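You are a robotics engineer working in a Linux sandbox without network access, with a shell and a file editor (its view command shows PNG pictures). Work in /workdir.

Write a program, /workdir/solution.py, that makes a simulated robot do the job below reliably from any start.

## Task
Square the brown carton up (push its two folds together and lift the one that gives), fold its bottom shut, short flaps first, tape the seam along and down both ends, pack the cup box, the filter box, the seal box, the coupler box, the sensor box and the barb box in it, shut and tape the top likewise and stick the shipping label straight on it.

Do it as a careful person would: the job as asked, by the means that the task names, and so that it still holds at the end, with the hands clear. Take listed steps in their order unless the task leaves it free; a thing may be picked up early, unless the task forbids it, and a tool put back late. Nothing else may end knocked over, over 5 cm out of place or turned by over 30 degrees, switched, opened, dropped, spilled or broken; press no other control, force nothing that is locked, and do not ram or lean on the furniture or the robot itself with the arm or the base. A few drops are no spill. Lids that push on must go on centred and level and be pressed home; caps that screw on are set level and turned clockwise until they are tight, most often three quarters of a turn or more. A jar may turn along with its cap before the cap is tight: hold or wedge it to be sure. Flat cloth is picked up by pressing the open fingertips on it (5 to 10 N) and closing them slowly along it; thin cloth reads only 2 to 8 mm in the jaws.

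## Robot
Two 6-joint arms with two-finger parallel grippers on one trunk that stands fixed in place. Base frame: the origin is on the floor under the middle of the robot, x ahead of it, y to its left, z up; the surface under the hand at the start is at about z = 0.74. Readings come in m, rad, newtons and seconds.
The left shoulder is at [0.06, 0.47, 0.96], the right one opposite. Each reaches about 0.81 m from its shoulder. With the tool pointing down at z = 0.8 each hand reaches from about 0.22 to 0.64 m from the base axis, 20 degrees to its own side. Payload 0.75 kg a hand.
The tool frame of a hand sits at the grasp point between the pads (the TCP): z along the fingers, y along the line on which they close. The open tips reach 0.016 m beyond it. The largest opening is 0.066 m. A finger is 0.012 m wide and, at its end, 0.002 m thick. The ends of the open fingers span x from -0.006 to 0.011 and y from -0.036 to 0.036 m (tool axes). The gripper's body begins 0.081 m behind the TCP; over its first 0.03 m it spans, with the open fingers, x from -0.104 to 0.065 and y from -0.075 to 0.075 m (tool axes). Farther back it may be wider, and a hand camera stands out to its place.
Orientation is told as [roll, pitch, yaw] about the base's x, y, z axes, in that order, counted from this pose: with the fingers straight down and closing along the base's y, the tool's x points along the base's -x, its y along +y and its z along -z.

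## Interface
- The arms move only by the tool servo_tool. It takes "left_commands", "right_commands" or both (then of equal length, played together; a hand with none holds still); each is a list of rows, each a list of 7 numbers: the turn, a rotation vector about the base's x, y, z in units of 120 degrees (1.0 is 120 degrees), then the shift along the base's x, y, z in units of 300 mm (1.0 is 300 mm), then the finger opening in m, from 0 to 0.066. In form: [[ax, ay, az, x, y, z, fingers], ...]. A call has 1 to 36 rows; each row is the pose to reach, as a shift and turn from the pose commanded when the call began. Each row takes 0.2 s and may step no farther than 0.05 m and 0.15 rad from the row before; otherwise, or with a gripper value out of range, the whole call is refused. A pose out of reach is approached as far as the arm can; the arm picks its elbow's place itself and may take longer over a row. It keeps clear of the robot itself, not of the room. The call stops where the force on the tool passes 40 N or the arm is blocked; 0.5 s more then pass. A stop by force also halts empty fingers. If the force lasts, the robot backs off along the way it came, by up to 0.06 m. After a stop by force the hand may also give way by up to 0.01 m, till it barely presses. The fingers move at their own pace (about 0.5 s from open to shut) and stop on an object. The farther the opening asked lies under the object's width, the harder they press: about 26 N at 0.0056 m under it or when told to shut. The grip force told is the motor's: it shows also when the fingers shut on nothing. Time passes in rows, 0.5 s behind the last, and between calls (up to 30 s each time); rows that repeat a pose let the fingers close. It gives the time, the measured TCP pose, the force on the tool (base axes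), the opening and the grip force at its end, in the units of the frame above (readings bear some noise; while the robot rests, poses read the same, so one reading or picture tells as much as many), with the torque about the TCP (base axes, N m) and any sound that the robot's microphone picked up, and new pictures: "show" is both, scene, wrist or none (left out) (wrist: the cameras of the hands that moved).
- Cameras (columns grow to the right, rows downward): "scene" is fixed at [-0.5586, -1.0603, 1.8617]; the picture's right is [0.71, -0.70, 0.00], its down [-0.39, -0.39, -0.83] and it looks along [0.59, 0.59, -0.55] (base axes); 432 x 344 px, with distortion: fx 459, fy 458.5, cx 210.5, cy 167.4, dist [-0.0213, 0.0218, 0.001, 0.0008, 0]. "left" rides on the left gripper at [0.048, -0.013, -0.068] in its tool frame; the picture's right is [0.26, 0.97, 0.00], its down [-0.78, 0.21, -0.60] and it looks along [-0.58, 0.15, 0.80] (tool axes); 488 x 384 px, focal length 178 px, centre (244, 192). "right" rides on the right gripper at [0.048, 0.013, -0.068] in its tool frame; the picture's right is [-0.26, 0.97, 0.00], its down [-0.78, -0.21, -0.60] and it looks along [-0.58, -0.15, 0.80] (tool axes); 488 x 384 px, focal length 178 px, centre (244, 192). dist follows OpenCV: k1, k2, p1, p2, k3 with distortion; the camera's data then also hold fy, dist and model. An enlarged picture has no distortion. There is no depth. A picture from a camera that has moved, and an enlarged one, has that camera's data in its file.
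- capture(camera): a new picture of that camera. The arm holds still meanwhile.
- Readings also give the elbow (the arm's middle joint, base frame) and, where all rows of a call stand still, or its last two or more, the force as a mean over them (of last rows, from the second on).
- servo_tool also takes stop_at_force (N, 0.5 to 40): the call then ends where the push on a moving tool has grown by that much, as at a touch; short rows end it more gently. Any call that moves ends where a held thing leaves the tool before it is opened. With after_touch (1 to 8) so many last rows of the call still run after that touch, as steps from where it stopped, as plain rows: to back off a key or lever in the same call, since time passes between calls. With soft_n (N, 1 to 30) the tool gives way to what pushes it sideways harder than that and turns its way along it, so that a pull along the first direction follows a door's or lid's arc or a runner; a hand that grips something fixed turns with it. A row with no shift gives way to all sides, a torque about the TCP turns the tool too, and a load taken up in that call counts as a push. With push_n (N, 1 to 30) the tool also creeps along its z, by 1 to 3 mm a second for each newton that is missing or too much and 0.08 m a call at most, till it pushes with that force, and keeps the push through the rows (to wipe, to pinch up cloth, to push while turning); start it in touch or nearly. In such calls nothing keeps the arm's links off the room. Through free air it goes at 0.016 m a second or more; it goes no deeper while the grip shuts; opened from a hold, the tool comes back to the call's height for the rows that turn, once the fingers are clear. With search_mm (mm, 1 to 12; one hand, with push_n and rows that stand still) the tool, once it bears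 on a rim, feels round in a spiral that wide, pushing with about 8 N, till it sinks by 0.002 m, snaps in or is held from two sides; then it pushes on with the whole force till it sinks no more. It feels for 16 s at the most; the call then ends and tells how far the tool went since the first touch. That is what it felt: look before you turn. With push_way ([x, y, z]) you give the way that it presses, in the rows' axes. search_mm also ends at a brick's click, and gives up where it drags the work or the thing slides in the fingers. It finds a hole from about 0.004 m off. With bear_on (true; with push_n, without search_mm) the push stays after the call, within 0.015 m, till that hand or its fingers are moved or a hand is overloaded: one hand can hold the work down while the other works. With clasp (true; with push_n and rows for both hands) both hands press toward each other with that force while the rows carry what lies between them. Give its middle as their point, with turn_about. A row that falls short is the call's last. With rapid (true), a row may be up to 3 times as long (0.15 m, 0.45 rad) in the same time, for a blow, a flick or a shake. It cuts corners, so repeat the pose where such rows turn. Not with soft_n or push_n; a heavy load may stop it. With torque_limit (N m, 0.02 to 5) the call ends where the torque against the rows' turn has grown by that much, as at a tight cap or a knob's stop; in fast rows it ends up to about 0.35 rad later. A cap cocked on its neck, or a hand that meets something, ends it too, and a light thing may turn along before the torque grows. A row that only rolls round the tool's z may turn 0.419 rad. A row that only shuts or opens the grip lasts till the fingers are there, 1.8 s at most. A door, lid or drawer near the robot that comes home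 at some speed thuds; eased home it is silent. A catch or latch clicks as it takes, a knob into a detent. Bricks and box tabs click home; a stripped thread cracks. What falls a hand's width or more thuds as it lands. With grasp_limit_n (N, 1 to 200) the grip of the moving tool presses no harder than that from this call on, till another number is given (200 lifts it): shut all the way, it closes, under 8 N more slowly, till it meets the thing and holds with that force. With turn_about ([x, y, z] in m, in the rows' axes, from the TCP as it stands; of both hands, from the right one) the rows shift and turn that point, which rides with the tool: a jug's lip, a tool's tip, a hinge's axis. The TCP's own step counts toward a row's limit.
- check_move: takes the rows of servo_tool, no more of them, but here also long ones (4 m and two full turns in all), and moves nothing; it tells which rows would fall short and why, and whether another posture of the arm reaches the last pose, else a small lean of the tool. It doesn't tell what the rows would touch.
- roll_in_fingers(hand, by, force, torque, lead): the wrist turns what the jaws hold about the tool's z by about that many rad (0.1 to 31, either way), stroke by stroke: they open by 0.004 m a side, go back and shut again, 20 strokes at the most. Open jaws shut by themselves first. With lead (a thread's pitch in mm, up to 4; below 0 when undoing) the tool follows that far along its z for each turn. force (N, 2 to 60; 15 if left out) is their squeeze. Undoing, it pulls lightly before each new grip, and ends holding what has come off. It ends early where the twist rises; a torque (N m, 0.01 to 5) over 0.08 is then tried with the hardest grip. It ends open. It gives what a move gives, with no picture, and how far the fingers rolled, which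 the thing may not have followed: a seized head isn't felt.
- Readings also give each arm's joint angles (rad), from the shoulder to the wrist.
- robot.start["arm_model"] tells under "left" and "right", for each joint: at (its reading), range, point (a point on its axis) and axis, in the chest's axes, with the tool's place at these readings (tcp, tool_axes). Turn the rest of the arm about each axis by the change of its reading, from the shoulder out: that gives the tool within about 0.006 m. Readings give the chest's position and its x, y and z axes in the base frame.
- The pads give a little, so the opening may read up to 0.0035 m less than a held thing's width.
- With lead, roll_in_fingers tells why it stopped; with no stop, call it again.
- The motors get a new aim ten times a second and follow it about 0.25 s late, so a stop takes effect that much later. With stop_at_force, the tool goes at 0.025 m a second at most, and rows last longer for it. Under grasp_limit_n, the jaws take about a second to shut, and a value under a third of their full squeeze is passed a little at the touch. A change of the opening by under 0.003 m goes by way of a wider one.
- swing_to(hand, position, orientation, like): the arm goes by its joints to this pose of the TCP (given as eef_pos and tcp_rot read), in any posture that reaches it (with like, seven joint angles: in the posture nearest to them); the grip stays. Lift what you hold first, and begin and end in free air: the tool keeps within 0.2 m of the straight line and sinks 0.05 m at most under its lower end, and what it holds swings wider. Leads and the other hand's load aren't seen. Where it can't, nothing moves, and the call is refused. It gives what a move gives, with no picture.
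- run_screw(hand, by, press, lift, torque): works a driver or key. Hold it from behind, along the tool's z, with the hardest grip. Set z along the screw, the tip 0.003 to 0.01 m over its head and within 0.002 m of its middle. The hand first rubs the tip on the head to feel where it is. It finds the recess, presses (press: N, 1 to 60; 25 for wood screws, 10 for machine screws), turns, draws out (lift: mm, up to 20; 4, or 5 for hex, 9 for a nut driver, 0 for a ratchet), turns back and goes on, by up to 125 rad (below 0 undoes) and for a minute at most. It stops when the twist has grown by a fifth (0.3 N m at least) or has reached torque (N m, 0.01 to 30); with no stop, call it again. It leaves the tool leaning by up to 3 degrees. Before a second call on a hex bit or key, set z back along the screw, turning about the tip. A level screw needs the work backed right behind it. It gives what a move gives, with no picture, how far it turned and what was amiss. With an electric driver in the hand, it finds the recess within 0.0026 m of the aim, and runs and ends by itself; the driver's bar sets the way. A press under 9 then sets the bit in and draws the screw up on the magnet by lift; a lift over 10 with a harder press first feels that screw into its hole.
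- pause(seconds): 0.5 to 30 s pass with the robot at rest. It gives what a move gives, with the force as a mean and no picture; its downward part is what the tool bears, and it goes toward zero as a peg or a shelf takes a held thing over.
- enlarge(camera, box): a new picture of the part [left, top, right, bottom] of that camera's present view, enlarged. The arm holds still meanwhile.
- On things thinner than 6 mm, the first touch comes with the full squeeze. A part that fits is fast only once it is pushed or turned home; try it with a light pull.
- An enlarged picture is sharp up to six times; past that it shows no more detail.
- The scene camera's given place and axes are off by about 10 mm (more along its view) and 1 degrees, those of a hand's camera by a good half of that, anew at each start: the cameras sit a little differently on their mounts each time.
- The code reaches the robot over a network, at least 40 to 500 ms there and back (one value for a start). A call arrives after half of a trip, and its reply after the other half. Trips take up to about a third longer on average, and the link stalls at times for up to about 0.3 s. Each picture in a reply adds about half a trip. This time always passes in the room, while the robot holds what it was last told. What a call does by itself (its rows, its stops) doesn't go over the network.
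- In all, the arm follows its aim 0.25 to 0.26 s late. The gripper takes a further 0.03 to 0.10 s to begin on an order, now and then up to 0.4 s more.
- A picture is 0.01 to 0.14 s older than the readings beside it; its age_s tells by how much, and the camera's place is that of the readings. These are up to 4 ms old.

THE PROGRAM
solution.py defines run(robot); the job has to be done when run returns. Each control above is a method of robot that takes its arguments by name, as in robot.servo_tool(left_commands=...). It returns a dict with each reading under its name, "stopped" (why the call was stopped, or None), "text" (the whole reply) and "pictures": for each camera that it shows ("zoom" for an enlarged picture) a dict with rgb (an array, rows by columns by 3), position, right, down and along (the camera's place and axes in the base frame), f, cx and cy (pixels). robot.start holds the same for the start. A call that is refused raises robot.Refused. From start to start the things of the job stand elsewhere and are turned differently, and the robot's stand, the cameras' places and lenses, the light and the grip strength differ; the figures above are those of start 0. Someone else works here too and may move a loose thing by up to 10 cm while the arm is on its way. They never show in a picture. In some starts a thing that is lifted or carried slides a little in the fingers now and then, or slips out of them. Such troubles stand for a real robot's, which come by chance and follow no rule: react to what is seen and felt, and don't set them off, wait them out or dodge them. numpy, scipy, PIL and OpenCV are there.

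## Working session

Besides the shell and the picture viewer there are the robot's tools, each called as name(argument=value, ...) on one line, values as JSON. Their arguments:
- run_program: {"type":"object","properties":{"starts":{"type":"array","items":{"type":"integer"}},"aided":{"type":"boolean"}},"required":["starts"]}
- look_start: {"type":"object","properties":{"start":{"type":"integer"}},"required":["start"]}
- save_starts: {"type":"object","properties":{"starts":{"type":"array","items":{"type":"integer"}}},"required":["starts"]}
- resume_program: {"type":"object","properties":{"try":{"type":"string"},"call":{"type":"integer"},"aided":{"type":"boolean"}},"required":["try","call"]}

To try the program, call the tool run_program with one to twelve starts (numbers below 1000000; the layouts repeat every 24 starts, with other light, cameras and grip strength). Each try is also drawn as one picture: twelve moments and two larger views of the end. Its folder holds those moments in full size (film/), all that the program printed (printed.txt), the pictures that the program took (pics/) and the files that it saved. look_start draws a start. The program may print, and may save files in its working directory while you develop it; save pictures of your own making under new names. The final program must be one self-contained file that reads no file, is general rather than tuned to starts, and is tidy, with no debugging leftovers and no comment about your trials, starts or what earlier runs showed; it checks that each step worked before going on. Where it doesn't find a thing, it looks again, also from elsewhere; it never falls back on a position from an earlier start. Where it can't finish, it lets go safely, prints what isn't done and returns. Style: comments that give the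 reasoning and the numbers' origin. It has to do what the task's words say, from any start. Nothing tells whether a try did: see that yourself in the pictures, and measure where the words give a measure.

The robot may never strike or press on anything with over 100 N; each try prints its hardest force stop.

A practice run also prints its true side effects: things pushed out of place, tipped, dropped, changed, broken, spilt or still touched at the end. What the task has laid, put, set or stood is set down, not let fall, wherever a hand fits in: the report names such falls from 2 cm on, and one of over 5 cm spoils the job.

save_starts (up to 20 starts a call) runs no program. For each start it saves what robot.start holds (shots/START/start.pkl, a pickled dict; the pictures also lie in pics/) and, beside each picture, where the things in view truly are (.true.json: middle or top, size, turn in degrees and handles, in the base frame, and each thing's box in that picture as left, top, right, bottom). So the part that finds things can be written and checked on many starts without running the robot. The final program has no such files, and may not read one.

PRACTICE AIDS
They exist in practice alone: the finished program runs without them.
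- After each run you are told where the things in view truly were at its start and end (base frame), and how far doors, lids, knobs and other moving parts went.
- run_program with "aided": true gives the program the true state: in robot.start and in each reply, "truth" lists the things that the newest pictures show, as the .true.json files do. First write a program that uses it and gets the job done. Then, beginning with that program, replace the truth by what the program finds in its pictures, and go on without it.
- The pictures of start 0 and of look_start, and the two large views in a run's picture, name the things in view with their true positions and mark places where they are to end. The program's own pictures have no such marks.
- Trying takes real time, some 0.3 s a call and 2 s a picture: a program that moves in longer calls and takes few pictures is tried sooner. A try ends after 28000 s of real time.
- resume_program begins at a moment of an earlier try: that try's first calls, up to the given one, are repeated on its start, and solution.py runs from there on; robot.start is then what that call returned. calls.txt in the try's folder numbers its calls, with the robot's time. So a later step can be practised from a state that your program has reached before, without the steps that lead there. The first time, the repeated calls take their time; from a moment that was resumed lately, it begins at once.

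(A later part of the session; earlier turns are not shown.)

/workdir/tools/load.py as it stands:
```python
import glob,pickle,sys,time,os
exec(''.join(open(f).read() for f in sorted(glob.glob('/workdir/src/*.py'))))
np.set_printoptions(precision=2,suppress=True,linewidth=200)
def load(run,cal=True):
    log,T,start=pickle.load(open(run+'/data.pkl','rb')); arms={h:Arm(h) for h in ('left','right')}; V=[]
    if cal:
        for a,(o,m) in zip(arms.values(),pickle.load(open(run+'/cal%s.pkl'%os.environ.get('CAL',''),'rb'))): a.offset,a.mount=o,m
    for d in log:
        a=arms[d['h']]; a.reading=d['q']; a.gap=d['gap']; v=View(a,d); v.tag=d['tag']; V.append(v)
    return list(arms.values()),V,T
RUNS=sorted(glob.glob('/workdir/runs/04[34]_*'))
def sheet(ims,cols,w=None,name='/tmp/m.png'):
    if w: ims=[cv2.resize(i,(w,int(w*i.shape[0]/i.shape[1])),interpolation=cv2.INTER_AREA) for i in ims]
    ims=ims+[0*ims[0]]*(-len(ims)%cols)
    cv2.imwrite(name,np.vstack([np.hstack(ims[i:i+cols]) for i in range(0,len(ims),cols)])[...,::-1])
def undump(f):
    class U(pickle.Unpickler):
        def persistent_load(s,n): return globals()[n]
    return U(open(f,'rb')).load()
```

```bash
cd /workdir && sed -n 331,617p src/50_job.py; cat dev/dev.py dev/run.py dev/cfg.py tools/build.sh tools/o.sh
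```

```text
            share, angle, lift = v
            return shifted(self.pinch(start.toward(spot, share), side, angle, 0), lift * UP)

        way = [(0, angle, 0) for angle in np.linspace(short, 0, 4)]
        way += [(share, 0, 0.012) for share in np.linspace(0, 1, 9)]
        way += [(1, 0, 0)]
        self.pinch_short_flaps(self.both(hold, way))
        self.ceiling = start.rim + FLAP
        self.move(self.both(hold, way), 0.008)
        self.release_flaps()
        self.carton, self.flaps[0] = Stand(*spot, start.rim), short / 2

    def turn_back(self):
        """Brings the taped carton's ends round to face the arms, the only way that both can roll it."""
        self.see_carton(shut=True)
        start, spot = self.carton, self.packing_spot()
        spot[:2] = max(spot[0], self.inside_edge(0.1)), max(spot[1], self.gun[1] + 0.3)

        def hold(side, share):
            now = start.toward(spot, share)
            R = now.leaning(20 * side, -25 * (side < 0), side * now.s)
            return Pose(now.at(side * (END + 0.005), 0, -0.028), R, 0.03), now.s

        self.carry(hold, np.linspace(0, 1, 9), 4)
        self.carton = Stand(*spot, UPSIDE_DOWN)

    def turn_over(self):
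        self.see_carton(shut=True)
        start, spot = Stand(*self.carton.spot, TABLE), self.packing_spot()
        before = 0.11  # height of the grip, which lies near the centre of gravity
        after = UPSIDE_DOWN + SKIN - TABLE - before

        def hold(side, share):
            now, roll = start.toward(spot, share), 180 * share
            height = 0.083 * sin(roll) + max(before * cos(roll), -after * cos(roll))
            tilt = ramp(share, [0, 1], [20, -30])  # keeps the wrists above the things on the table
            R = turned(now.s, roll) @ axes(now.way(-side * cos(tilt), 0, -sin(tilt)), UP)
            return Pose(now.at(side * END, 0, height + 0.04 * sin(roll)), R, 0.06), now.s

        self.carry(hold, np.linspace(0, 1, 13), 6)
        self.carton, self.flaps, self.ceiling = Stand(*spot, UPRIGHT), np.zeros(2), UPRIGHT + FLAP

    # ------------------------------------------------------------ folding and taping

    def fold_short_flaps(self):
        """Pushes both short flaps down against each other; the right fingers then hold both."""
        c = self.carton

        def pushing(side, angle, off=0.0, force=CREASE):
            push = -force * c.way(side * cos(angle), 0, sin(angle))
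            if side > 0:
                return Pose(c.on_short(1, angle, 0.055, off + 0.006, 0.02), c.leaning(42, 0, -UP), 0.05, push)
            R = c.leaning(ramp(angle, [0, 80], [0, -25]), ramp(angle, [20, 80], [-30, -21]), -c.n)
            return one_finger(c.on_short(-1, angle, 0.06, off + 0.003, 0.02), R, 0.06, -c.s, push)

        first = min(self.flaps[0], 0)
        arcs = self.both(pushing, (15, 30, 45, 60, 75, 88))
        self.reach({arm: [shifted(pushing(arm.side, first, 0.015, 0), 0.05 * UP)] + arcs[arm] for arm in self.arms})
        self.move(self.both(lambda side, off: pushing(side, first, off, 0), (0.015, 0)), 0.012)
        self.move(arcs, 0.006)
        R = self.right.pose.R
        self.move({self.right: [one_finger(c.at(0.045, 0.02, 0.018), R, 0.06, c.s, -CREASE * UP),
                                one_finger(c.at(0.05, 0.02), R, 0.06, c.s, -CREASE * UP)]}, 0.006)
        self.move({self.left: [shifted(self.left.pose, c.way(*by), push=ZERO) for by in ((.02, 0, .03), (.12, 0, .06))],
                   self.right: self.right.pose._replace(push=-4 * UP)}, 0.02)

    def fold_long_flaps(self):
        """Folds the long flaps over the short ones and leaves the left fingers pressing on both.

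        A crease is stiffer than the carton is heavy, so a lone push would only shove the carton.
        The left hand bends the far flap in a pinch, till it keeps the short ones down, and holds
        against the right hand's push on the near flap.
        """
        c, left, right, first = self.carton, self.left, self.right, self.flaps[1]

        def pinching(angle, gap=0.0, push=ZERO):
            along = c.way(0, -sin(angle), cos(angle))
            R = axes(-cos(25) * c.s - sin(25) * along, -along)
            return Pose(c.on_long(1, angle, 0.048, 0, 0.08), R, gap, push)

        def near(angle, off=0.0, force=1.35 * CREASE):
            # The fingers lie in the arm's own plane, so that the wrist can pass through straight.
            point, lean = c.on_long(-1, angle, 0.06, 0.006 + off, 0.02), ramp(angle, [-45, 0], [70, 40])
            R = axes(sin(lean) * unit((point - right.shoulder) * [1, 1, 0]) - cos(lean) * UP, -UP)
            return Pose(point, R, 0.02, force * c.way(0, cos(angle), -sin(angle)))

        def far(angle, off=0.0):
            return Pose(c.on_long(1, angle, 0.05, 0.006 + off, 0.08),
                        c.leaning(40, ramp(angle, [30, 90], [25, 8]), c.s), 0.01, -ramp(angle, [30, 90], [0, 5]) * UP)

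        bend = [pinching(angle) for angle in np.linspace(first, 40, 8)]
        self.glide(left, [], [backed(bend[0], 0.07, gap=0.04)] + bend + [pinching(60)])
        self.move({left: pinching(first, 0.04)}, 0.018)
        self.grip([left], 0)
        self.move({left: bend}, 0.006)
        arc = [near(angle) for angle in np.linspace(first + 15, 90, 8)]
        self.move({right: backed(right.pose, 0.04)}, 0.015)
        self.glide(right, [c.at(0.02, -0.05, 0.125), near(first, 0.04).p + 0.06 * UP], [near(first, 0.03, 0)] + arc)
        self.move({left: [pinching(50), pinching(60)], right: near(first, 0, 0)}, 0.01)
        self.move({right: arc, left: [pinching(60, 0, -pose.push * [1, 1, 0]) for pose in arc]}, 0.006)
        self.move({left: [pinching(angle) for angle in (50, 40, 30)]}, 0.008)
        self.grip([left], 0.04)
        self.move({left: backed(left.pose, 0.07)}, 0.015)
        arc = [far(angle) for angle in range(30, 91, 10)]
        self.glide(left, [], [shifted(far(30, 0.03), c.way(0.06, 0, 0.03))] + arc)
        self.move({left: far(30, 0.03)}, 0.015)
        self.move({left: arc}, 0.006)
        # The far finger stays put while the other one crosses the seam and comes down beyond it.
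        spot, R = c.at(0.08, 0.034, SKIN), left.pose.R
        self.move({left: [one_finger(spot, R, gap, c.n, -5 * UP) for gap in np.linspace(0.01, WIDE, 12)]})
        self.move({left: one_finger(spot, c.leaning(40, 0, c.s), WIDE, c.n, -12 * UP)}, 0.005)
        self.move({right: [shifted(right.pose, c.way(*by), push=ZERO)
                           for by in ((0, -.03, .05), (-.1, -.05, .12))]}, 0.015)
        self.ceiling = c.rim + 0.01
        if abs(c.local(left.now().p)[2] - SKIN) > 0.012:
            raise Mishap('the flaps are not down')

    def take_gun(self):
        right = self.right
        self.see_gun()
        if self.gun_home is None:
            self.gun_home = self.gun
        grasp = Pose(np.r_[self.gun[:2], GUN_LEVEL + GUN_GRIP[2]], yawed(self.gun[2]) @ GUN_IN_HAND, 0.05)
        self.reach({right: [backed(grasp, 0.08), grasp]})
        self.move({right: grasp}, 0.015, rest=1)
        self.grip([right], 0)
        if not 0.012 < right.gap < 0.03:
            raise Mishap('the tape gun is not in the hand')
        right.holds = 'tape gun'
        self.hold_gun(0, 0, 2)
        self.move({right: shifted(right.pose, 0.12 * UP)}, 0.015)

    def hold_gun(self, forward, deeper, droop):
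        """Tells the right arm where the gun sits in its fingers."""
        right = self.right
        self.gun_axes = GUN_IN_HAND @ spin(1, np.radians(droop))
        right.point = self.gun_axes @ -GUN_GRIP + [forward, 0, deeper]
        right.load = GUN_WEIGHT, right.point + self.gun_axes @ GUN_MIDDLE
        right.hull = np.vstack([HULL, right.point + GUN_HULL @ self.gun_axes.T])

    def put_gun_back(self):
        right = self.right
        G = yawed(self.gun_home[2])
        R = G @ self.gun_axes.T
        roller = np.r_[self.gun_home[:2], GUN_LEVEL] - G @ (GUN_GRIP * [1, 1, 0])
        down = Pose(roller - R @ right.point, R, 0)
        self.reach({right: [shifted(down, 0.1 * UP), down]})
        self.move({right: down}, 0.012, rest=1)
        right.holds, right.point, right.load, right.hull = None, ZERO, (0.0, ZERO), HULL
        self.move({right: down}, rest=1)
        self.grip([right], 0.05)
        self.move({right: backed(right.pose, 0.08)}, 0.02)

    def run_tape(self):
        """Rolls the tape up the right end, along the seam and down the left end, and cuts it.

        The tape takes under about 4 N. On the ends the gun leans away from the wall, which shortens
        the lever that pries it from the fingers.
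        """
        c, left, right = self.carton, self.left, self.right
        wall, top, leg, force = END + ROLLER, SKIN + ROLLER, -0.052, 6.0

        def roller(s, z, lean, push=ZERO):
            x, y = -c.way(sin(lean), 0, cos(lean)), c.way(-cos(lean), 0, sin(lean))
            R = np.column_stack([x, y, np.cross(x, y)]) @ self.gun_axes.T
            return Pose(c.at(s, 0, z) - R @ right.point, R, 0, push)

        def felt():
            p, R = right.now()[:2]
            return c.local(p + R @ right.point)

        self.reach({right: [roller(-wall - 0.03, 0.04, -30), roller(-wall, leg, -30), roller(0, top, -20),
                            roller(wall, top, 55), roller(wall, leg, 55)]})
        self.move({right: roller(-wall - 0.015, leg, -30)}, 0.015)
        self.heard = ''
        self.move({right: [roller(-wall, leg, -30), roller(-wall, leg, -30, force * c.s)]}, 0.005, rest=3)
        start = felt()[0]
        self.move({right: roller(start, -0.002, -30, force * c.s)}, 0.004)
        self.move({right: [roller(start, -0.002, -30), roller(start, 0.022, -30), roller(-0.107, 0.022, -25),
                           roller(-0.107, top, -25), roller(-0.107, top, -25, -force * UP)]}, 0.004, rest=3)
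        top = felt()[2]
        self.move({right: roller(0, top, -20, -force * UP)}, 0.005)
        if 'rip' not in self.heard:
            raise Mishap('no tape came off the roll')
        # Half the seam holds the flaps now; the left hand makes way and steadies the carton.
        aside = Pose(c.at(0.02, 0.066, SKIN), c.leaning(25, 35, c.s), 0)
        self.move({left: [shifted(left.pose, up * UP, push=ZERO) for up in (0, 0.04)]}, 0.01)
        self.glide(left, [aside.p + c.way(0.06, 0.02, 0.04)], [shifted(aside, 0.02 * UP), aside])
        self.move({left: [aside, aside._replace(push=-12 * UP)]}, 0.01, rest=2)
        self.move({right: [roller(0.06, top, 15, -force * UP), roller(0.107, top, 50, -force * UP)]}, 0.005)
        self.move({right: [roller(0.107, top, 50)]
                   + [roller(END + 0.014 * sin(a), top - 0.014 + 0.014 * cos(a), 55) for a in range(0, 91, 15)]
                   + [roller(wall, -0.01, 55), roller(wall, -0.01, 55, -force * c.s)]}, 0.005, rest=3)
        wall = felt()[0]
        self.move({right: roller(wall, leg, 55, -force * c.s)}, 0.004)
        # Tipping the gun up brings its blade, 0.0266 m from the roller's axis, against the tape.
        self.heard = ''
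        self.move({right: [roller(wall + max(0, 0.0266 * cos(lean + 23) - ROLLER), leg, lean,
                                  -ramp(lean, [30, 50], [3, force]) * c.s) for lean in range(50, 29, -5)]}, 0.004)
        self.move({right: [roller(wall + 0.005, leg, 30), roller(wall + 0.025, leg, 30),
                           roller(wall + 0.03, 0.05, 24)]}, 0.006)
        self.move({right: roller(-0.1, 0.07, -20)}, 0.02)
        self.move({left: [backed(left.pose, 0), backed(left.pose, 0.06)]}, 0.012)

    def shut_and_tape(self):
        self.see_carton()
        self.fold_short_flaps()
        self.fold_long_flaps()
        c = self.carton
        self.carton = Stand(*self.seek(
            'carton', [self.right], c.at(-0.02, 0), 0.27 * VANTAGES, 'card',
            lambda *spot: Stand(*spot, c.rim).faces(90, 90), c.spot, [.01, .01, 4], [.04, .04, 12], 0.7), c.rim)
        self.take_gun()
        self.run_tape()
        self.put_gun_back()

    # ------------------------------------------------------------ packing

    def spread_flaps(self):
        """Bends all four flaps outward: the hand is as wide as the opening."""
        self.see_carton()
        c = self.carton
        arcs = self.both(lambda side, angle: self.pinch(c, side, angle, 0.008),
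                         [*np.linspace(self.flaps[0], -75, 6), -60, -45, -38])
        self.pinch_short_flaps(arcs)
        self.move(arcs, 0.007)
        self.release_flaps()

        def pushing(side, angle, off=0.0, force=4.0):
            return Pose(c.on_long(side, angle, 0.058, -0.005 - off, 0.005 * side),
                        c.leaning(35 * side, 0, side * c.s), 0.002, force * c.way(0, side * cos(angle), sin(angle)))

        arcs = self.both(pushing, (-15, -30, -45, -60, -75, -85))
        self.reach({arm: [shifted(pushing(arm.side, 0, 0.02, 0), 0.06 * UP)] + arcs[arm] for arm in self.arms})
        self.move(self.both(lambda side, off: pushing(side, 0, off, 0), (0.02, 0)), 0.015)
        self.move(arcs, 0.006, rest=2)
        self.move(self.both(lambda side, angle: pushing(side, angle, 0.01, 0), (-60, -45, -20)), 0.01)
        self.move({arm: shifted(arm.pose, 0.07 * UP) for arm in self.arms})
        self.flaps = np.array([-33.0, -42.0])
        self.see_carton()
        if self.flaps.max() > -18:
            raise Mishap('the flaps do not stay spread')
        self.ceiling = UPRIGHT + FLAP * cos(self.flaps.max())
        self.park([self.right])

    def pack(self, name):
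        left, c = self.left, self.carton
        row, file = divmod(list(BOXES).index(name), 2)
        s, n = -0.052 + 0.062 * row, 0.029 - 0.058 * file
        self.see_box(name)
        x, y, yaw = self.boxes[name]
        point, long_way = np.array([x, y, BOARD + 0.019]), yawed(yaw)[:, 0]
        # Near the carton the hand leans away from the flaps and turns its narrower side to them.
        away = (point - c.at(0.155, np.clip(c.local(point)[1], -HALF_WIDTH, HALF_WIDTH))) * [1, 1, 0]
        z = -UP - ramp(norm(away), [.07, .12], [.27, 0]) * unit(away)
        facing = -away if norm(away) < 0.14 else c.s - EX
        grasp = Pose(point, axes(z, long_way * np.sign(long_way @ facing)), 0.062)
        self.reach({left: [backed(grasp, 0.1), grasp]})
        self.move({left: grasp}, 0.02, rest=1)
        self.grip([left], 0.033)
        if not 0.036 < left.gap < 0.046:
            raise Mishap('the %s box is not in the hand' % name)
        left.holds = 'box'
        self.move({left: backed(left.pose, 0.12)}, 0.02)
        left.hull = np.vstack([HULL, [[.028, 0, .025], [-.028, 0, .025]]])
        place = Pose(c.at(s, n, TABLE + 0.03 - UPRIGHT), c.leaning(-170 * s, -250 * n, c.s), 0.033)
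        self.reach({left: [backed(place, 0.18), place]})
        self.move({left: place}, 0.018, rest=1)
        left.holds, left.hull = None, HULL
        self.grip([left], 0.048)
        self.move({left: backed(left.pose, 0.17)})

    # ------------------------------------------------------------ the label

    def stick_label(self):
        pass

    def steps(self):
        return [('look over the table', self.survey), ('square the carton up', self.square_up),
                ('stand it bottom up', self.stand_up), ('bring it to the gun', self.bring_to_gun),
                ('shut and tape the bottom', self.shut_and_tape), ('bring it between the arms', self.turn_back),
                ('turn it over', self.turn_over), ('spread the top flaps', self.spread_flaps),
                *[('pack the %s box' % name, lambda name=name: self.pack(name)) for name in BOXES],
                ('bring it to the gun again', self.bring_to_gun), ('shut and tape the top', self.shut_and_tape),
                ('stick the label on', self.stick_label)]


# ================= development layer
import sys,os,pickle,shutil,time,json
np.set_printoptions(precision=3,suppress=True,linewidth=200)
class Spy:
    """wraps the robot: counts calls, keeps the truth"""
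    def __init__(s,robot,n=0):
        s.r=robot; s.n=n; s.T={}; s.start=robot.start; s.Refused=robot.Refused; s.take(robot.start)
        s.real=sys.stdout; sys.stdout=open('out.txt','w',buffering=1); shutil.copy('/workdir/solution.py','sol.py')
    def take(s,r):
        for t in r.get('truth',[]): s.T[t['name'].replace('brown carton ','')]=t
        if 't' in r: s.last=r
        ex=[l for l in r['text'].split('\n') if l and not l.startswith(('left','right','chest','t:','taken')) and 'times;' not in l]
        if ex: print('  [%d]'%s.n,'; '.join(ex).replace('heard: ',''),end='' if len(ex)==1 and 'heard' in ex[0] else '\n')
        return r
    def __getattr__(s,k):
        def f(**kw):
            s.n+=1; return s.take(getattr(s.r,k)(**kw))
        return f
def dump(obj,f):
    class P(pickle.Pickler):
        def persistent_id(s,o): return o.__name__ if isinstance(o,type) and o.__module__==Arm.__module__ else None
    with open(f,'wb') as h: P(h).dump(obj)
def undump(f):
    class U(pickle.Unpickler):
        def persistent_load(s,n): return globals()[n]
    return U(open(f,'rb')).load()
import glob,traceback
CFG=dict(plan=None,stop=None,zoom=True,fine=())
exec(open('/workdir/dev/cfg.py').read(),CFG)
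START=int(os.getcwd().split('start')[-1].split('_')[0]); RUN=os.path.basename(os.getcwd())
HOOK='survey slide_flat crack_open open_sleeve stand_up bring_to_gun fold_short_flaps fold_long_flaps take_gun run_tape put_gun_back turn_back turn_over spread_flaps pack stick_label'.split()
def w180(a,m=180): return (a+m/2)%m-m/2
def mm(v): return ' '.join('%.0f'%(1e3*x) for x in v)
def zoom(job,c=None,half=.22,tag=''):
    p=job.scene
    if c is None: c=np.r_[job.carton.spot[:2],max(.8,job.carton.rim)]
    v=np.asarray(c)-p['position']; z=v@p['along']; u=p['cx']+p['f']*(v@p['right'])/z; w=p['cy']+p['f']*(v@p['down'])/z; h=half*p['f']/z
    r=job.robot.enlarge(camera='scene',box=[int(max(0,u-h)),int(max(0,w-h*.8)),int(min(432,u+h)),int(min(344,w+h*.8))])
    im=r['pictures']['zoom']['rgb'][...,::-1].copy(); os.makedirs('z',exist_ok=True); cv2.imwrite('z/%03d_%s.jpg'%(job.robot.n,tag),im)
    return {t['name'].replace('brown carton ',''):t for t in r.get('truth',[])}
def tell(job,T):
    s=''
    if 'brown carton' in T: t=T['brown carton']; s+=' carton %s y%.0f t%.0f'%(mm(t['centre']),t['yaw'],t['tilt'])
    for k in('bottom','top'):
        v=['%.0f'%T[n]['now'] if n in T else '-' for n in('%s %s flap'%(w,k) for w in('left','right','front','back'))]
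        if set(v)-{'-','0'}: s+=' %s[%s]'%(k[0],' '.join(v))
    if 'left wall' in T: s+=' sq%.0f'%T['left wall']['now']
    return s
def keep(job):
    d={k:v for k,v in job.__dict__.items() if k!='robot'}
    dump((d,job.robot.n,job.robot.T,job.robot.last['t'],np.r_[job.robot.last['left_joint angles'],job.robot.last['right_joint angles']]),'/workdir/states/%s_%d.pkl'%(RUN,job.robot.n))
def hook(name):
    f=getattr(Job,name)
    def g(job,*a,**k):
        try: r=f(job,*a,**k)
        except Mishap as e:
            print('!! %s: %s'%(name,e)); zoom(job,tag='MISHAP_'+name); keep(job); raise
        s=tell(job,zoom(job,tag=name)) if CFG['zoom'] and (name!='pack' or a[0]=='barb') else ''
        print('[%d] %.0fs %s%s'%(job.robot.n,job.robot.last['t'],name,s)); keep(job)
        if CFG['stop']==name: raise SystemExit
        return r
    setattr(Job,name,g)
for n in HOOK: hook(n)
_find=find; FOUND=[]
def find(views,colour,shape,guess,*a,**k):
    v,q=_find(views,colour,shape,guess,*a,**k); FOUND.append((views,colour,shape(*v),v,q)); return v,q
_seek=Job.seek
def seek(job,name,*a,**k):
    FOUND.clear()
    try: return _seek(job,name,*a,**k)
    finally:
      if FOUND:
        views,colour,faces,v,q=FOUND[-1]; T=job.robot.T; s=''
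        t=T.get({'carton':'brown carton inside','tape gun':'red tape gun','label':'shipping label'}.get(name,name))
        if t and name!='carton':
            c=np.array(t['handles'][0])+.052*yawed(t['yaw'])[:,0] if name=='tape gun' else np.array(t['centre']); s=' err %s %.0f°'%(mm(v[:2]-c[:2]),w180(v[2]-t['yaw'],90))
        if name=='carton' or len(FOUND)>1 or CFG.get('loud'): print('   see %s: %s %s q%s%s'%(name,mm(v[:2]),np.round(v[2:]),' '.join('%.2f'%f[4] for f in FOUND),s))
        os.makedirs('v',exist_ok=True)
        dump((views,colour,faces,v,q,T),'v/%03d_%s.pkl'%(job.robot.n,name.split()[0]))
        for i,w in enumerate(views):
            im=w.rgb[...,::-1].copy(); cv2.polylines(im,[w.project(f).round().astype(np.int32) for f in faces],True,(0,255,0),1); cv2.imwrite('v/%03d_%s%d.jpg'%(job.robot.n,name.split()[0],i),im)
Job.seek=seek
OFF=open('/workdir/solution.py').read().split('\n').index('# '+'-'*64+' the job')
_play=Rig.play
def play(job,tracks,rest=0):
    f=sys._getframe(1)
    while f.f_code.co_name in('move','grip','travel','approach','reach','park','glide'): f=f.f_back
    n=len(next(iter(tracks.values()))); m=CFG.get('chunk',999)
    if f.f_code.co_name in CFG['fine'] and n>m*1.4:
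        for i in range(0,n,m): play1(job,{a:t[i:i+m] for a,t in tracks.items()},rest*(i+m>=n),f)
    else: play1(job,tracks,rest,f)
def play1(job,tracks,rest,f):
    try: _play(job,tracks,rest)
    finally:
        s=''; fine=f.f_code.co_name in CFG['fine']
        for a in tracks:
            n=a.now(); p,R=a.chain(a.posture.q)[:2]; e=n.p+n.R@a.point-p-R@a.point; dq=abs(a.reading+a.offset-a.posture.q).max()
            if fine or (norm(e)>.012 or dq>.2) and f.f_lineno>OFF: s+=' %s %s dq%.2f g%.0f'%(a.name[0],mm(e),dq,1e3*a.gap)
        if fine: s+=tell(job,zoom(job,tag=str(f.f_lineno-OFF)))
        if s: print('    [%d] %s:%d%s'%(job.robot.n,f.f_code.co_name,f.f_lineno-OFF,s))
Rig.play=play
_run=globals().get('run')
def run(robot):
    robot=Spy(robot); t0=time.time()
    Job.scene=robot.start['pictures'].get('scene') or pickle.load(open('/workdir/states/scene%d.pkl'%START,'rb'))
    if robot.start['t']==0: pickle.dump({k:v for k,v in Job.scene.items() if k!='rgb'},open('/workdir/states/scene%d.pkl'%START,'wb'))
    try:
        if robot.start['t']==0 and _run and not CFG['plan']: return _run(robot)
        job=Job(robot)
        if robot.start['t']>0:
            q=np.r_[robot.start['left_joint angles'],robot.start['right_joint angles']]
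            S=[undump(f) for f in sorted(glob.glob('/workdir/states/*_start%d_*.pkl'%START))[::-1]]
            d,robot.n,T,t,q1=min(S,key=lambda s:abs(s[3]-robot.start['t'])+100*abs(q-s[4]).max()); job.__dict__.update(d); robot.T={**T,**robot.T}
            for a in job.arms:
                for k,v in Arm(a.name).__dict__.items(): a.__dict__.setdefault(k,v)
                if len(a.command)==2: a.command=Pose(*a.command,a.posture.gap)
            print('resumed',robot.n,'dt %.1f dq %.3f'%(t-robot.start['t'],abs(q-q1).max()))
        plan=CFG['plan']
        if isinstance(plan,dict): plan=plan[START]
        if isinstance(plan,str): exec(plan,{**globals(),'job':job,'self':job,'rest':lambda k:[f() for _,f in job.steps()[k:]]})
        else: [f() for _,f in job.steps()]
    except SystemExit: pass
    except Mishap as e: print('MISHAP',e)
    except Exception: print(traceback.format_exc()[-900:])
    finally: print('real %.0fs'%(time.time()-t0))
plan='rest(8)'; loud=1
#!/bin/bash
cd /workdir
if [ "$1" = final ]; then cat src/*.py > solution.py; else cat src/*.py dev/dev.py ${1:-dev/run.py} > solution.py; fi
python3 -c "import ast;ast.parse(open('solution.py').read())"
#!/bin/bash
# o.sh [run-glob] [cols] [width] [picture-glob]: out.txt of the last run(s) and a montage
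cd /workdir/runs; n=$(ls -d * | tail -1 | cut -c1-3); g=${1:-.}; [ "$g" = . ] && g="${n}_*"
for d in $g; do echo "== $d"; sed "s/ [bt]\[[-0 ]*\]//g; s/ dq0.0[012]//g" $d/out.txt | cut -c1-150; done; rm -f /tmp/m.png; /workdir/tools/mont.py ${2:-5} ${3:-300} $(for d in $g; do ls $d/${4:-z/*}.jpg 2>/dev/null; done)
```

```bash
cd /workdir && ls runs | tail -8; ls runs/057_start20 runs/057_start20/v | head -60; cat runs/057_start20/out.txt | cut -c1-200; cat tools/dry.py
```

```text
050_start20
051_start20
052_start20
053_start20
054_start20
055_start20
056_start20
057_start20
runs/057_start20:
calls.txt
film
film.png
out.txt
pics
printed.txt
sol.py
solution.py
v
z

runs/057_start20/v:
277_cup.pkl
277_cup0.jpg
287_filter.pkl
287_filter0.jpg
297_seal.pkl
297_seal0.jpg
307_coupler.pkl
307_coupler0.jpg
317_sensor.pkl
317_sensor0.jpg
329_barb.pkl
329_barb0.jpg
341_carton.pkl
341_carton0.jpg
341_carton1.jpg
351_carton.pkl
351_carton0.jpg
351_carton1.jpg
377_carton.pkl
377_carton0.jpg
379_tape.pkl
379_tape0.jpg
resumed 275 dt 0.0 dq 0.000
   see cup box: 605 398 [-46.] q0.77 err 6 -9 -1°
[285] 584s pack
   see filter box: 546 471 [-51.] q0.54 err 11 -7 1°
[295] 609s pack
   see seal box: 545 346 [-51.] q0.60 err 6 -8 -1°
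[305] 631s pack
   see coupler box: 482 419 [-45.] q0.79 err 7 -6 -2°
[315] 654s pack
   see sensor box: 484 294 [-45.] q0.80 err 4 -6 -1°
[327] 691s pack
   see barb box: 421 367 [-50.] q0.83 err 5 -5 1°
[338] 713s pack carton 455 33 790 y-92 t90 b[90 - - -] t[-33 -32 -44 -42] sq88
   see carton: 373 28 [ 88. -33. -44.] q0.76
[348] 735s bring_to_gun carton 435 73 790 y-35 t90 t[-12 -13 -44 -42] sq88
   see carton: 388 0 [144. -15. -45.] q0.78
[357] 755s fold_short_flaps carton 434 73 790 y-35 t90 b[90 - 90 -] t[93 97 -44 -] sq88
    [372] fold_long_flaps:440 l 11 7 6 dq0.02 g66
    [373] fold_long_flaps:441 l 10 7 7 dq0.02 g65
[375] 809s fold_long_flaps carton 435 71 790 y-35 t90 b[90 - 90 -] t[90 - 90 90] sq89
   see carton: 390 -2 [144.] q0.94
   see tape gun: 403 -300 [11.] q0.87 err -3 -4 -0°
[385] 834s take_gun carton 435 70 790 y-35 t90 b[90 - 90 -] t[90 - 90 90] sq89
  [389] rip  [390] snap, rip, rip  [391] rip  [392] rip, rip, rip  [396] rip, rip, rip, rip  [397] rip, rip  [398] rip    [398] run_tape:521 r 14 -7 4 dq0.02 g23
  [399] rip, snap, rip  [401] snap[404] 916s run_tape carton 435 69 790 y-35 t90 b[- - 90 -] t[90 90 90 90] sq89
[411] 936s put_gun_back carton 435 69 790 y-35 t90 b[- - 90 -] t[90 90 90 90] sq89
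[412] 936s stick_label carton 435 69 790 y-35 t90 b[- - 90 -] t[90 90 90 90] sq89
real 352s
import os;os.environ['OMP_NUM_THREADS']=os.environ['OPENBLAS_NUM_THREADS']='1'
exec(open('/workdir/tools/load.py').read())
import inspect
LAY=pickle.load(open('/workdir/lay.pkl','rb'))
for r in sorted(glob.glob('/workdir/runs/*/data.pkl')):
    k=int(r.split('start')[1].split('/')[0])
    if k<24 and r[14:17] in('043','044'): LAY[k]={**pickle.load(open(r,'rb'))[1],**LAY[k]}
EDGE=pickle.load(open('/workdir/edges.pkl','rb')) if os.path.exists('/workdir/edges.pkl') else {}
def grid(xs,ys,zs): return np.array(list(itertools.product(xs,ys,zs)),float)
BODY=np.vstack([grid([-.015,0,.015],np.linspace(-.075,.075,7),[-.097,-.127]),grid([-.025,.025],[-.035,.035],[-.15,-.18,-.216]),
  [[x,y,z] for x,z in((-.1045,-.112),(-.0665,-.13),(-.115,-.135),(-.04,-.15)) for y in(-.021,.021)],grid([.044,.068],[-.027,.027],[-.083,-.107])])
def cloud(arm,P):
    p,R,pts,_=arm.chain(P.q); g=max(P.gap,.021 if arm.load[0] else 0)/2
    fin=np.array([[x,k*(g+w*t),-.097*t] for t in(0,.2,.4,.6,.8) for k in(1,-1) for w in(0,.042) for x in(-.006-.016*t,.008+.01*t)])
    L=[fin,BODY]
    if arm.load[0]:
        G=np.vstack([np.c_[.0565*RING[::2]+GUN_ROLL[:2],np.full(9,z)] for z in(-.025,.025)]+[[[-.3,.034,0],[-.25,.034,0]]]); L.append(arm.point+G@GUN_IN_HAND.T)
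    c=p+np.vstack(L)@R.T
    fore=np.linspace(pts[2],pts[3],9)
    return np.vstack([c,fore]),np.r_[np.zeros(len(c)),np.full(9,.033)]
def box(c,r,centre,size,yaw):
    d=abs((c-centre)@(yawed(yaw) if np.isscalar(yaw) else yaw))-np.array(size)/2
    d=norm(np.maximum(d,0),axis=1)+np.minimum(d.max(1),0)-r
    return d.min(),part(d.argmin(),len(d))
def part(i,n): return 'fing' if i<40 else 'rail' if i<82 else 'body' if i<94 else 'mount' if i<102 else 'cam' if i<110 else 'fore' if i>=n-9 else 'gun'
class Dry(Job):
    def __init__(s,k):
        class Rb: start=pickle.load(open('/workdir/shots/%d/start.pkl'%k,'rb'))
        super().__init__(Rb); s.T=T=LAY[k]; s.rep={}; s.rows=0; s.pics=0; s.gone=set()
        s.E=EDGE.get(k,(min(.35,max(.2,T['brown carton']['centre'][0]-.16)),0))
    def anchor(s,arm): arm.command=arm.aim(arm.posture,0.0)
    def survey(s):
        T=s.T
        for a in s.arms: a.adopt(Posture(CALIBRATION[-1],WIDE)); s.anchor(a)
        s.edge=s.E; t=T['brown carton']; s.carton=Stand(*t['centre'][:2],t['yaw']+180,TABLE)
        t=T['red tape gun']; s.gun=np.r_[(np.array(t['handles'][0])+.052*yawed(t['yaw'])[:,0])[:2],t['yaw']]
        t=T['shipping label']; s.label=np.r_[t['centre'][:2],t['yaw']+90]
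        for n in BOXES: t=T.get(n+' box',T['parts board']); s.boxes[n]=np.r_[t['centre'][:2],t['yaw']]
    def seek(s,name,arms,target,vantages,colour,shape,guess,*a,**k):
        s.view(arms,target,vantages[0]); return np.array(guess,float)
    def look(s,arms): s.pics+=len(arms); return []
    def feel_table(s): pass
    def pack(s,name): s.gone.add(name); super().pack(name)
    def check(s,ok,what): pass
    def where(s):
        f=sys._getframe(); names=[]
        while f: names.append((f.f_code.co_name,f.f_lineno,f.f_code.co_filename)); f=f.f_back
        tr=any(n[0]=='travel' for n in names); s.gl=any(n[0]=='glide' for n in names)
        own=[n for n in names if n[2]=='<string>' and n[0] in Job.__dict__ and n[0] not in('reach','seek','view','both','park')]
        return own[-1][0]+('.'+own[0][0] if len(own)>1 else '')+(':%d'%(own[0][1]-OFF))+('T' if tr else ''),tr
    def flag(s,w,k,v,txt=''):
        d=s.rep.setdefault(w,{})
        if k not in d or v<d[k][0]: d[k]=v,txt
    def move(s,paths,*a,**k):
        w,_=s.where()
        for arm in paths:
            def fol(pose,last,arm=arm):
                q=Arm.follow(arm,pose,last); p,R=arm.chain(q)[:2]
                e=norm(p+R@arm.point-pose.p-pose.R@arm.point); an=np.degrees(norm(rotvec(R@pose.R.T)))
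                if e>.002: s.flag(w,arm.name[0]+' IKmm',-e)
                if an>3: s.flag(w,arm.name[0]+' IKdeg',-an/1e3,'q%s'%''.join(str(i) for i in range(6) if q[i]<LOWEST[i]+.02 or q[i]>HIGHEST[i]-.02))
                if abs(q-last).max()>.5: s.flag(w,arm.name[0]+' jump',-abs(q-last).max()*.0573)
                return q
            arm.follow=fol
        super().move(paths,*a,**k)
        for arm in paths: del arm.follow
    def play(s,tracks,rest=0):
        w,tr=s.where(); T=s.T; n=len(next(iter(tracks.values())))
        for i in list(range(0,n,1 if tr else 3))+[n-1]:
            C={a:cloud(a,tracks[a][i] if a in tracks else a.posture) for a in s.arms}
            (c1,r1),(c2,r2)=C.values(); D=norm(c1[:,None]-c2,axis=2)-r1[:,None]-r2
            if D.min()<.012: u,v=np.unravel_index(D.argmin(),D.shape); s.flag(w,'arms',D.min(),part(u,len(c1))+'/'+part(v,len(c2)))
            for a in tracks:
                c,r=C[a]; O={}
                O['table']=box(c,np.r_[-np.ones(40),r[40:110],r[110:-9]-.012,r[-9:]],[s.E[0]+.5,0,.64],[1,3,.2],0)
                O['platform']=box(c,r,[-.02,0,.733],[.36,1.2,.2],0)
                O['poster']=box(c,r,[s.E[0]+.40+.08+.043,-.02,.74+.139-.025],[.1,.62,.32],turned(EY,30))
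                t=T['label feeder']; O['feeder']=box(c,r,t['centre'],t['size'],t['yaw'])
                if not s.right.load[0] and not(a is s.right and ('take_gun' in w or 'gun_back' in w) and not tr):
                    G=yawed(s.gun[2]); o=np.r_[s.gun[:2],GUN_LEVEL]-G@(GUN_GRIP*[1,1,0])
                    O['gun']=min([box(c,r,o+G@GUN_ROLL,[.105,.045,.052],s.gun[2]+k) for k in(0,45,90,135)]+[box(c,r,o+G@[-.03,.012,0],[.085,.05,.058],s.gun[2]),box(c,r,o+G@[-.235,.034,0],[.13,.021,.026],s.gun[2])])
                B=[box(c,r,[*v[:2],.7655],BOX,v[2]) for n_,v in s.boxes.items() if n_ not in s.gone]
                if B: O['boxes']=min(B)
                t=T['parts board']; O['board']=box(c,r,t['centre'],t['size'],t['yaw'])
                k=s.carton
                if k.rim>.8 and (tr or 'pack' in w or 'gun_back' in w or 'take_gun' in w or 'run_tape' in w or 'label' in w):
                    M=np.c_[k.s,k.n,UP]; j=0; r=r if tr or 'pack' in w else np.r_[-np.ones(40),r[40:]]
                    B=[box(c[j:],r[j:],k.at(e*HALF_LENGTH,0,(TABLE-k.rim)/2),[.004,.167,k.rim-TABLE],M) for e in(1,-1)]+[box(c[j:],r[j:],k.at(0,e*HALF_WIDTH,(TABLE-k.rim)/2),[.227,.004,k.rim-TABLE],M) for e in(1,-1)]
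                    if len(s.flaps) and s.ceiling>k.rim+.02:
                        for e in(1,-1):
                            B.append(box(c,r,k.on_short(e,s.flaps[0],.04),[.004,.16,.08],turned(k.n,-e*s.flaps[0]*-1)@M))
                            B.append(box(c,r,k.on_long(e,s.flaps[1],.04),[.223,.004,.08],turned(k.s,-e*s.flaps[1])@M))
                    O['carton']=min(B)
                for k,(d,t) in O.items():
                    if d<(.003 if k in('boxes','board') else .008): s.flag(w,a.name[0]+' '+k,d,t)
        super().play(tracks,rest)
        if os.environ.get('Q') and any(k in w for k in os.environ['Q'].split(',')): print('^'*(s.carton.rim==UPRIGHT)+w[-14:],*[a.name[0]+str(a.posture.q[3:].round(1)) for a in tracks],end='; ',flush=True)
    def send(s,arms,rows):
        s.rows+=len(rows)+4
        for arm in arms:
            arm.reading=arm.posture.q; w=s.where()[0]
            arm.gap=max(arm.posture.gap,.021 if 'take_gun' in w else .04 if 'pack' in w else 0)
        s.heard='rip snap'
OFF=sum(len(open(f).readlines()) for f in sorted(glob.glob('/workdir/src/*.py'))[:5])
def dry(k):
    J=Dry(k); out=[]
    for name,step in J.steps():
        try: step()
        except Mishap as e: out.append((name,str(e),0,''))
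        for w,d in J.rep.items():
            w=('^' if J.carton.rim==UPRIGHT and ('shut' in w or 'bring' in w) else '')+w.replace('shut_and_tape.','')
            out+=[(w,k_,v*1e3,t) for k_,(v,t) in d.items()]
        J.rep={}
    return out,J.rows*.2
if __name__=='__main__':
    from multiprocessing import Pool
    ks=[int(a) for a in sys.argv[1:] if a.isdigit()] or [k for k in range(24) if all(n in LAY[k] for n in('red tape gun','brown carton','shipping label','label feeder','parts board')) and 'handles' in LAY[k]['red tape gun']]; only=[a for a in sys.argv[1:] if not a.isdigit()]
    A={}; res=Pool(2).map(dry,ks)
    for k,(out,t) in zip(ks,res):
        for w,kind,v,txt in out:
            if 'IKdeg' in kind and v>-8 or 'jump' in kind and v>-36: continue
            A.setdefault(w,{}).setdefault(kind,[]).append((v,k,txt))
    for w in sorted(A,key=lambda w:(w[0]=='^',w.split(':')[-1])):
        l=w+'  '+' | '.join('%s %.0f %s @%d x%d'%(kind,min(L)[0],min(L)[2],min(L)[1],len({k for _,k,_ in L})) for kind,L in A[w].items())
        if not only or any(o in l for o in only): print(l)
    print(len(ks),'layouts, time',np.mean([t for _,t in res]).round())
```

```bash
cd /workdir && python3 -c "
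import json
for t in json.load(open('shots/20/pics/000_scene.true.json')) if isinstance(json.load(open('shots/20/pics/000_scene.true.json')),list) else json.load(open('shots/20/pics/000_scene.true.json')).items(): print(str(t)[:330])
"; cat runs/042_start20/sol.py | head -60
```

```text
('time_s', 0.0)
('things', [{'name': 'brown carton', 'centre': [0.409, 0.059, 0.742], 'size': [0.22, 0.096, 0.004], 'yaw': -74.0, 'tilt': 0, 'foot_top_z': [0.74, 0.743]}, {'name': 'cup box', 'centre': [0.599, 0.407, 0.765], 'size': [0.056, 0.04, 0.035], 'yaw': 135.0, 'tilt': 0, 'foot_top_z': [0.748, 0.783], 'box': [110, 164, 127, 181]}, {'name'
import sys
sys.path[:0]=["/workdir","/workdir/exp"]
from common import *
def run(robot):
    b=FBot(robot,DQ[20],('037_start20',160))
    B=Box([.390,-.015],147,.9185); M=np.c_[B.s,B.n,up]
    def rep(z=1):
        b.show('right')
        if z: b.zoom(np.array(b.T['shipping label']['centre']),.12)
        print('    ',[v for k,v in b.T['shipping label'].items() if k not in('box','name','size')],b.T['label feeder']['centre'])
    t=b.T['shipping label']; L=Rz(t['yaw']+90); c=np.array(t['centre'])
    yaw=55; d=np.array([cs(yaw),sn(yaw),0]); Rl=frame(d,y=up); pl=np.array([-.043,-.022,0]); hinge=np.array([-.030,0,0])
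    def at(c,L,g,out=0,phi=22): T=Ry(phi); R=L@T@Rl; return tip(c+L@(hinge+T@(pl-hinge)-out*d),R),R,g
    jgo(b,right=at(c+.12*up,L,.03,.04)); b.go(right=at(c,L,.03,.04))
    b.go(right=at(c-.004*up,L,.03),step=.008); rep()
    b.go(right=at(c,L,0),hold=3); rep(); b.cap('right')
    for z,x in ((.01,.001),(.02,.003),(.035,.008),(.05,.016),(.07,.025),(.1,.025)):
        b.go(right=at(c+z*up+x*L[:,0],L,0),step=.004); rep(z in(.02,.05))
    b.go(right=at(c+.2*up,L,0,phi=0),step=.01); rep(0)
    L=Rz(147-180); c=B.P(0,-.04,0)
    b.go(right=at(c+.07*up,L,0,phi=0),step=.015); rep(); b.cap('right')
    b.go(right=at(c+.07*up,L,0,phi=-15),step=.015); rep(0)
    R=B.R(40,45,-up); jgo(b,left=(B.P(.03,.07,.06),R,0.066)); b.cap('left')
    for z in (.04,.025,.015,.008):
        b.go(right=at(c+z*up,L,0,phi=0),step=.005); rep(z<.01); b.cap('left')
```

```bash
cd /workdir && cat runs/042_start20/out.txt | cut -c1-220; ls runs/042_start20 runs/042_start20/pics | head -40; python3 -c "
import json
for t in json.load(open('shots/20/pics/000_scene.true.json'))['things']:
    if 'label' in t['name'] or 'tape' in t['name']: print(t)
"
```

```text
jgo right [-0.9   0.21  2.37  1.17  1.56 -0.73]
[164]  r 358 -492 820 | d -1 -1 0 | F 0 -1 2 | g 29.9
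     [[0.409, -0.455, 0.815], -89.0, 0, [0.814, 0.816]] [0.435, -0.455, 0.777]
[166]  r 358 -491 819 | d -1 0 -4 | F 3 -1 -8 | g 5.2
     [[0.41, -0.455, 0.819], -89.0, 1, [0.816, 0.822]] [0.436, -0.455, 0.778]
[169]  r 360 -490 827 | d 0 1 -6 | F 8 0 -17 | g 4.2
     [[0.414, -0.455, 0.824], -90.0, 5, [0.817, 0.831]] [0.436, -0.455, 0.783]
[170]  r 363 -490 836 | d 0 1 -8 | F 6 -1 -18 | g 3.3
     [[0.416, -0.455, 0.829], -91.0, 10, [0.819, 0.84]] [0.435, -0.456, 0.787]
[172]  r 365 -489 861 | d -2 1 2 | F 0 0 -2 | g 0.0
     [[0.411, -0.455, 0.841], -91.0, 61, [0.815, 0.867]] [0.424, -0.456, 0.777]
[173]  r 374 -490 874 | d -1 0 0 | F -2 0 -2 | g 0.0
     [[0.423, -0.458, 0.847], -88.0, 35, [0.815, 0.88]] [0.424, -0.456, 0.777]
[175]  r 384 -491 893 | d 0 0 0 | F 0 1 -2 | g 0.0
     [[0.431, -0.459, 0.864], -87.0, 38, [0.829, 0.9]] [0.424, -0.456, 0.777]
[176]  r 384 -489 924 | d 0 1 0 | F 3 -2 -3 | g 0.0
     [[0.431, -0.458, 0.894], -87.0, 38, [0.859, 0.93]] [0.424, -0.456, 0.777]
[177]  r 358 -490 1014 | d 1 1 -1 | F 3 -1 -1 | g 0.0
     [[0.413, -0.46, 1.002], -92.0, 19, [0.984, 1.02]] [0.424, -0.456, 0.777]
IK short right 0.3529 [ 1.54  0.24  2.62  3.05  1.46 -1.83]
[178]  r 56 -61 982 | d -249 -11 -7 | F 1 -2 2 | g 0.0
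     [[0.08, -0.015, 0.982], -59.0, 10, [0.969, 0.995]] [0.424, -0.456, 0.777]
IK short right 0.3466 [ 1.5   0.36  2.57  3.05  1.62 -1.98]
[181]  r 73 -53 979 | d -233 -3 -4 | F 0 0 1 | g 0.0
     [[0.099, -0.008, 0.985], -65.0, 14, [0.964, 1.005]] [0.424, -0.456, 0.777]
jgo left [ 0.66  0.28  1.74  1.08  0.69 -1.51]
IK short right 0.3505 [ 1.53  0.32  2.62  3.05  1.49 -1.75]
[184]  r 58 -60 955 | d -247 -11 -3 | F 1 2 -4 | g 0.0
     [[0.082, -0.015, 0.953], -58.0, 13, [0.94, 0.966]] [0.424, -0.456, 0.777]
IK short right 0.3502 [ 1.53  0.37  2.62  3.05  1.51 -1.71]
[186]  r 59 -61 941 | d -246 -12 -3 | F 0 -2 2 | g 0.0
     [[0.082, -0.016, 0.935], -58.0, 14, [0.921, 0.95]] [0.424, -0.456, 0.777]
IK short right 0.3494 [ 1.53  0.4   2.61  3.05  1.52 -1.69]
[188]  r 58 -61 932 | d -247 -11 -2 | F 0 -2 2 | g 0.0
     [[0.08, -0.016, 0.925], -57.0, 15, [0.91, 0.94]] [0.424, -0.456, 0.777]
IK short right 0.349 [ 1.53  0.42  2.61  3.05  1.53 -1.67]
[190]  r 59 -61 925 | d -246 -12 -2 | F -1 -2 3 | g 0.0
     [[0.082, -0.017, 0.916], -57.0, 16, [0.9, 0.932]] [0.424, -0.456, 0.777]
runs/042_start20:
calls.txt
film
film.png
out.txt
pics
printed.txt
sol.py
solution.py
st2.pkl
states.pkl

runs/042_start20/pics:
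215_zoom.json
215_zoom.png
217_zoom.json
217_zoom.png
218_right.json
218_right.png
221_zoom.json
221_zoom.png
224_zoom.json
224_zoom.png
230_zoom.json
230_zoom.png
231_right.json
231_right.png
234_left.json
234_left.png
236_left.json
236_left.png
238_left.json
238_left.png
240_left.json
240_left.png
242_zoom.json
242_zoom.png
243_left.json
243_left.png
{'name': 'shipping label', 'centre': [0.409, -0.455, 0.815], 'size': [0.076, 0.114, 0.0], 'yaw': -89.0, 'tilt': 0, 'foot_top_z': [0.814, 0.816], 'box': [324, 74, 357, 108]}
```

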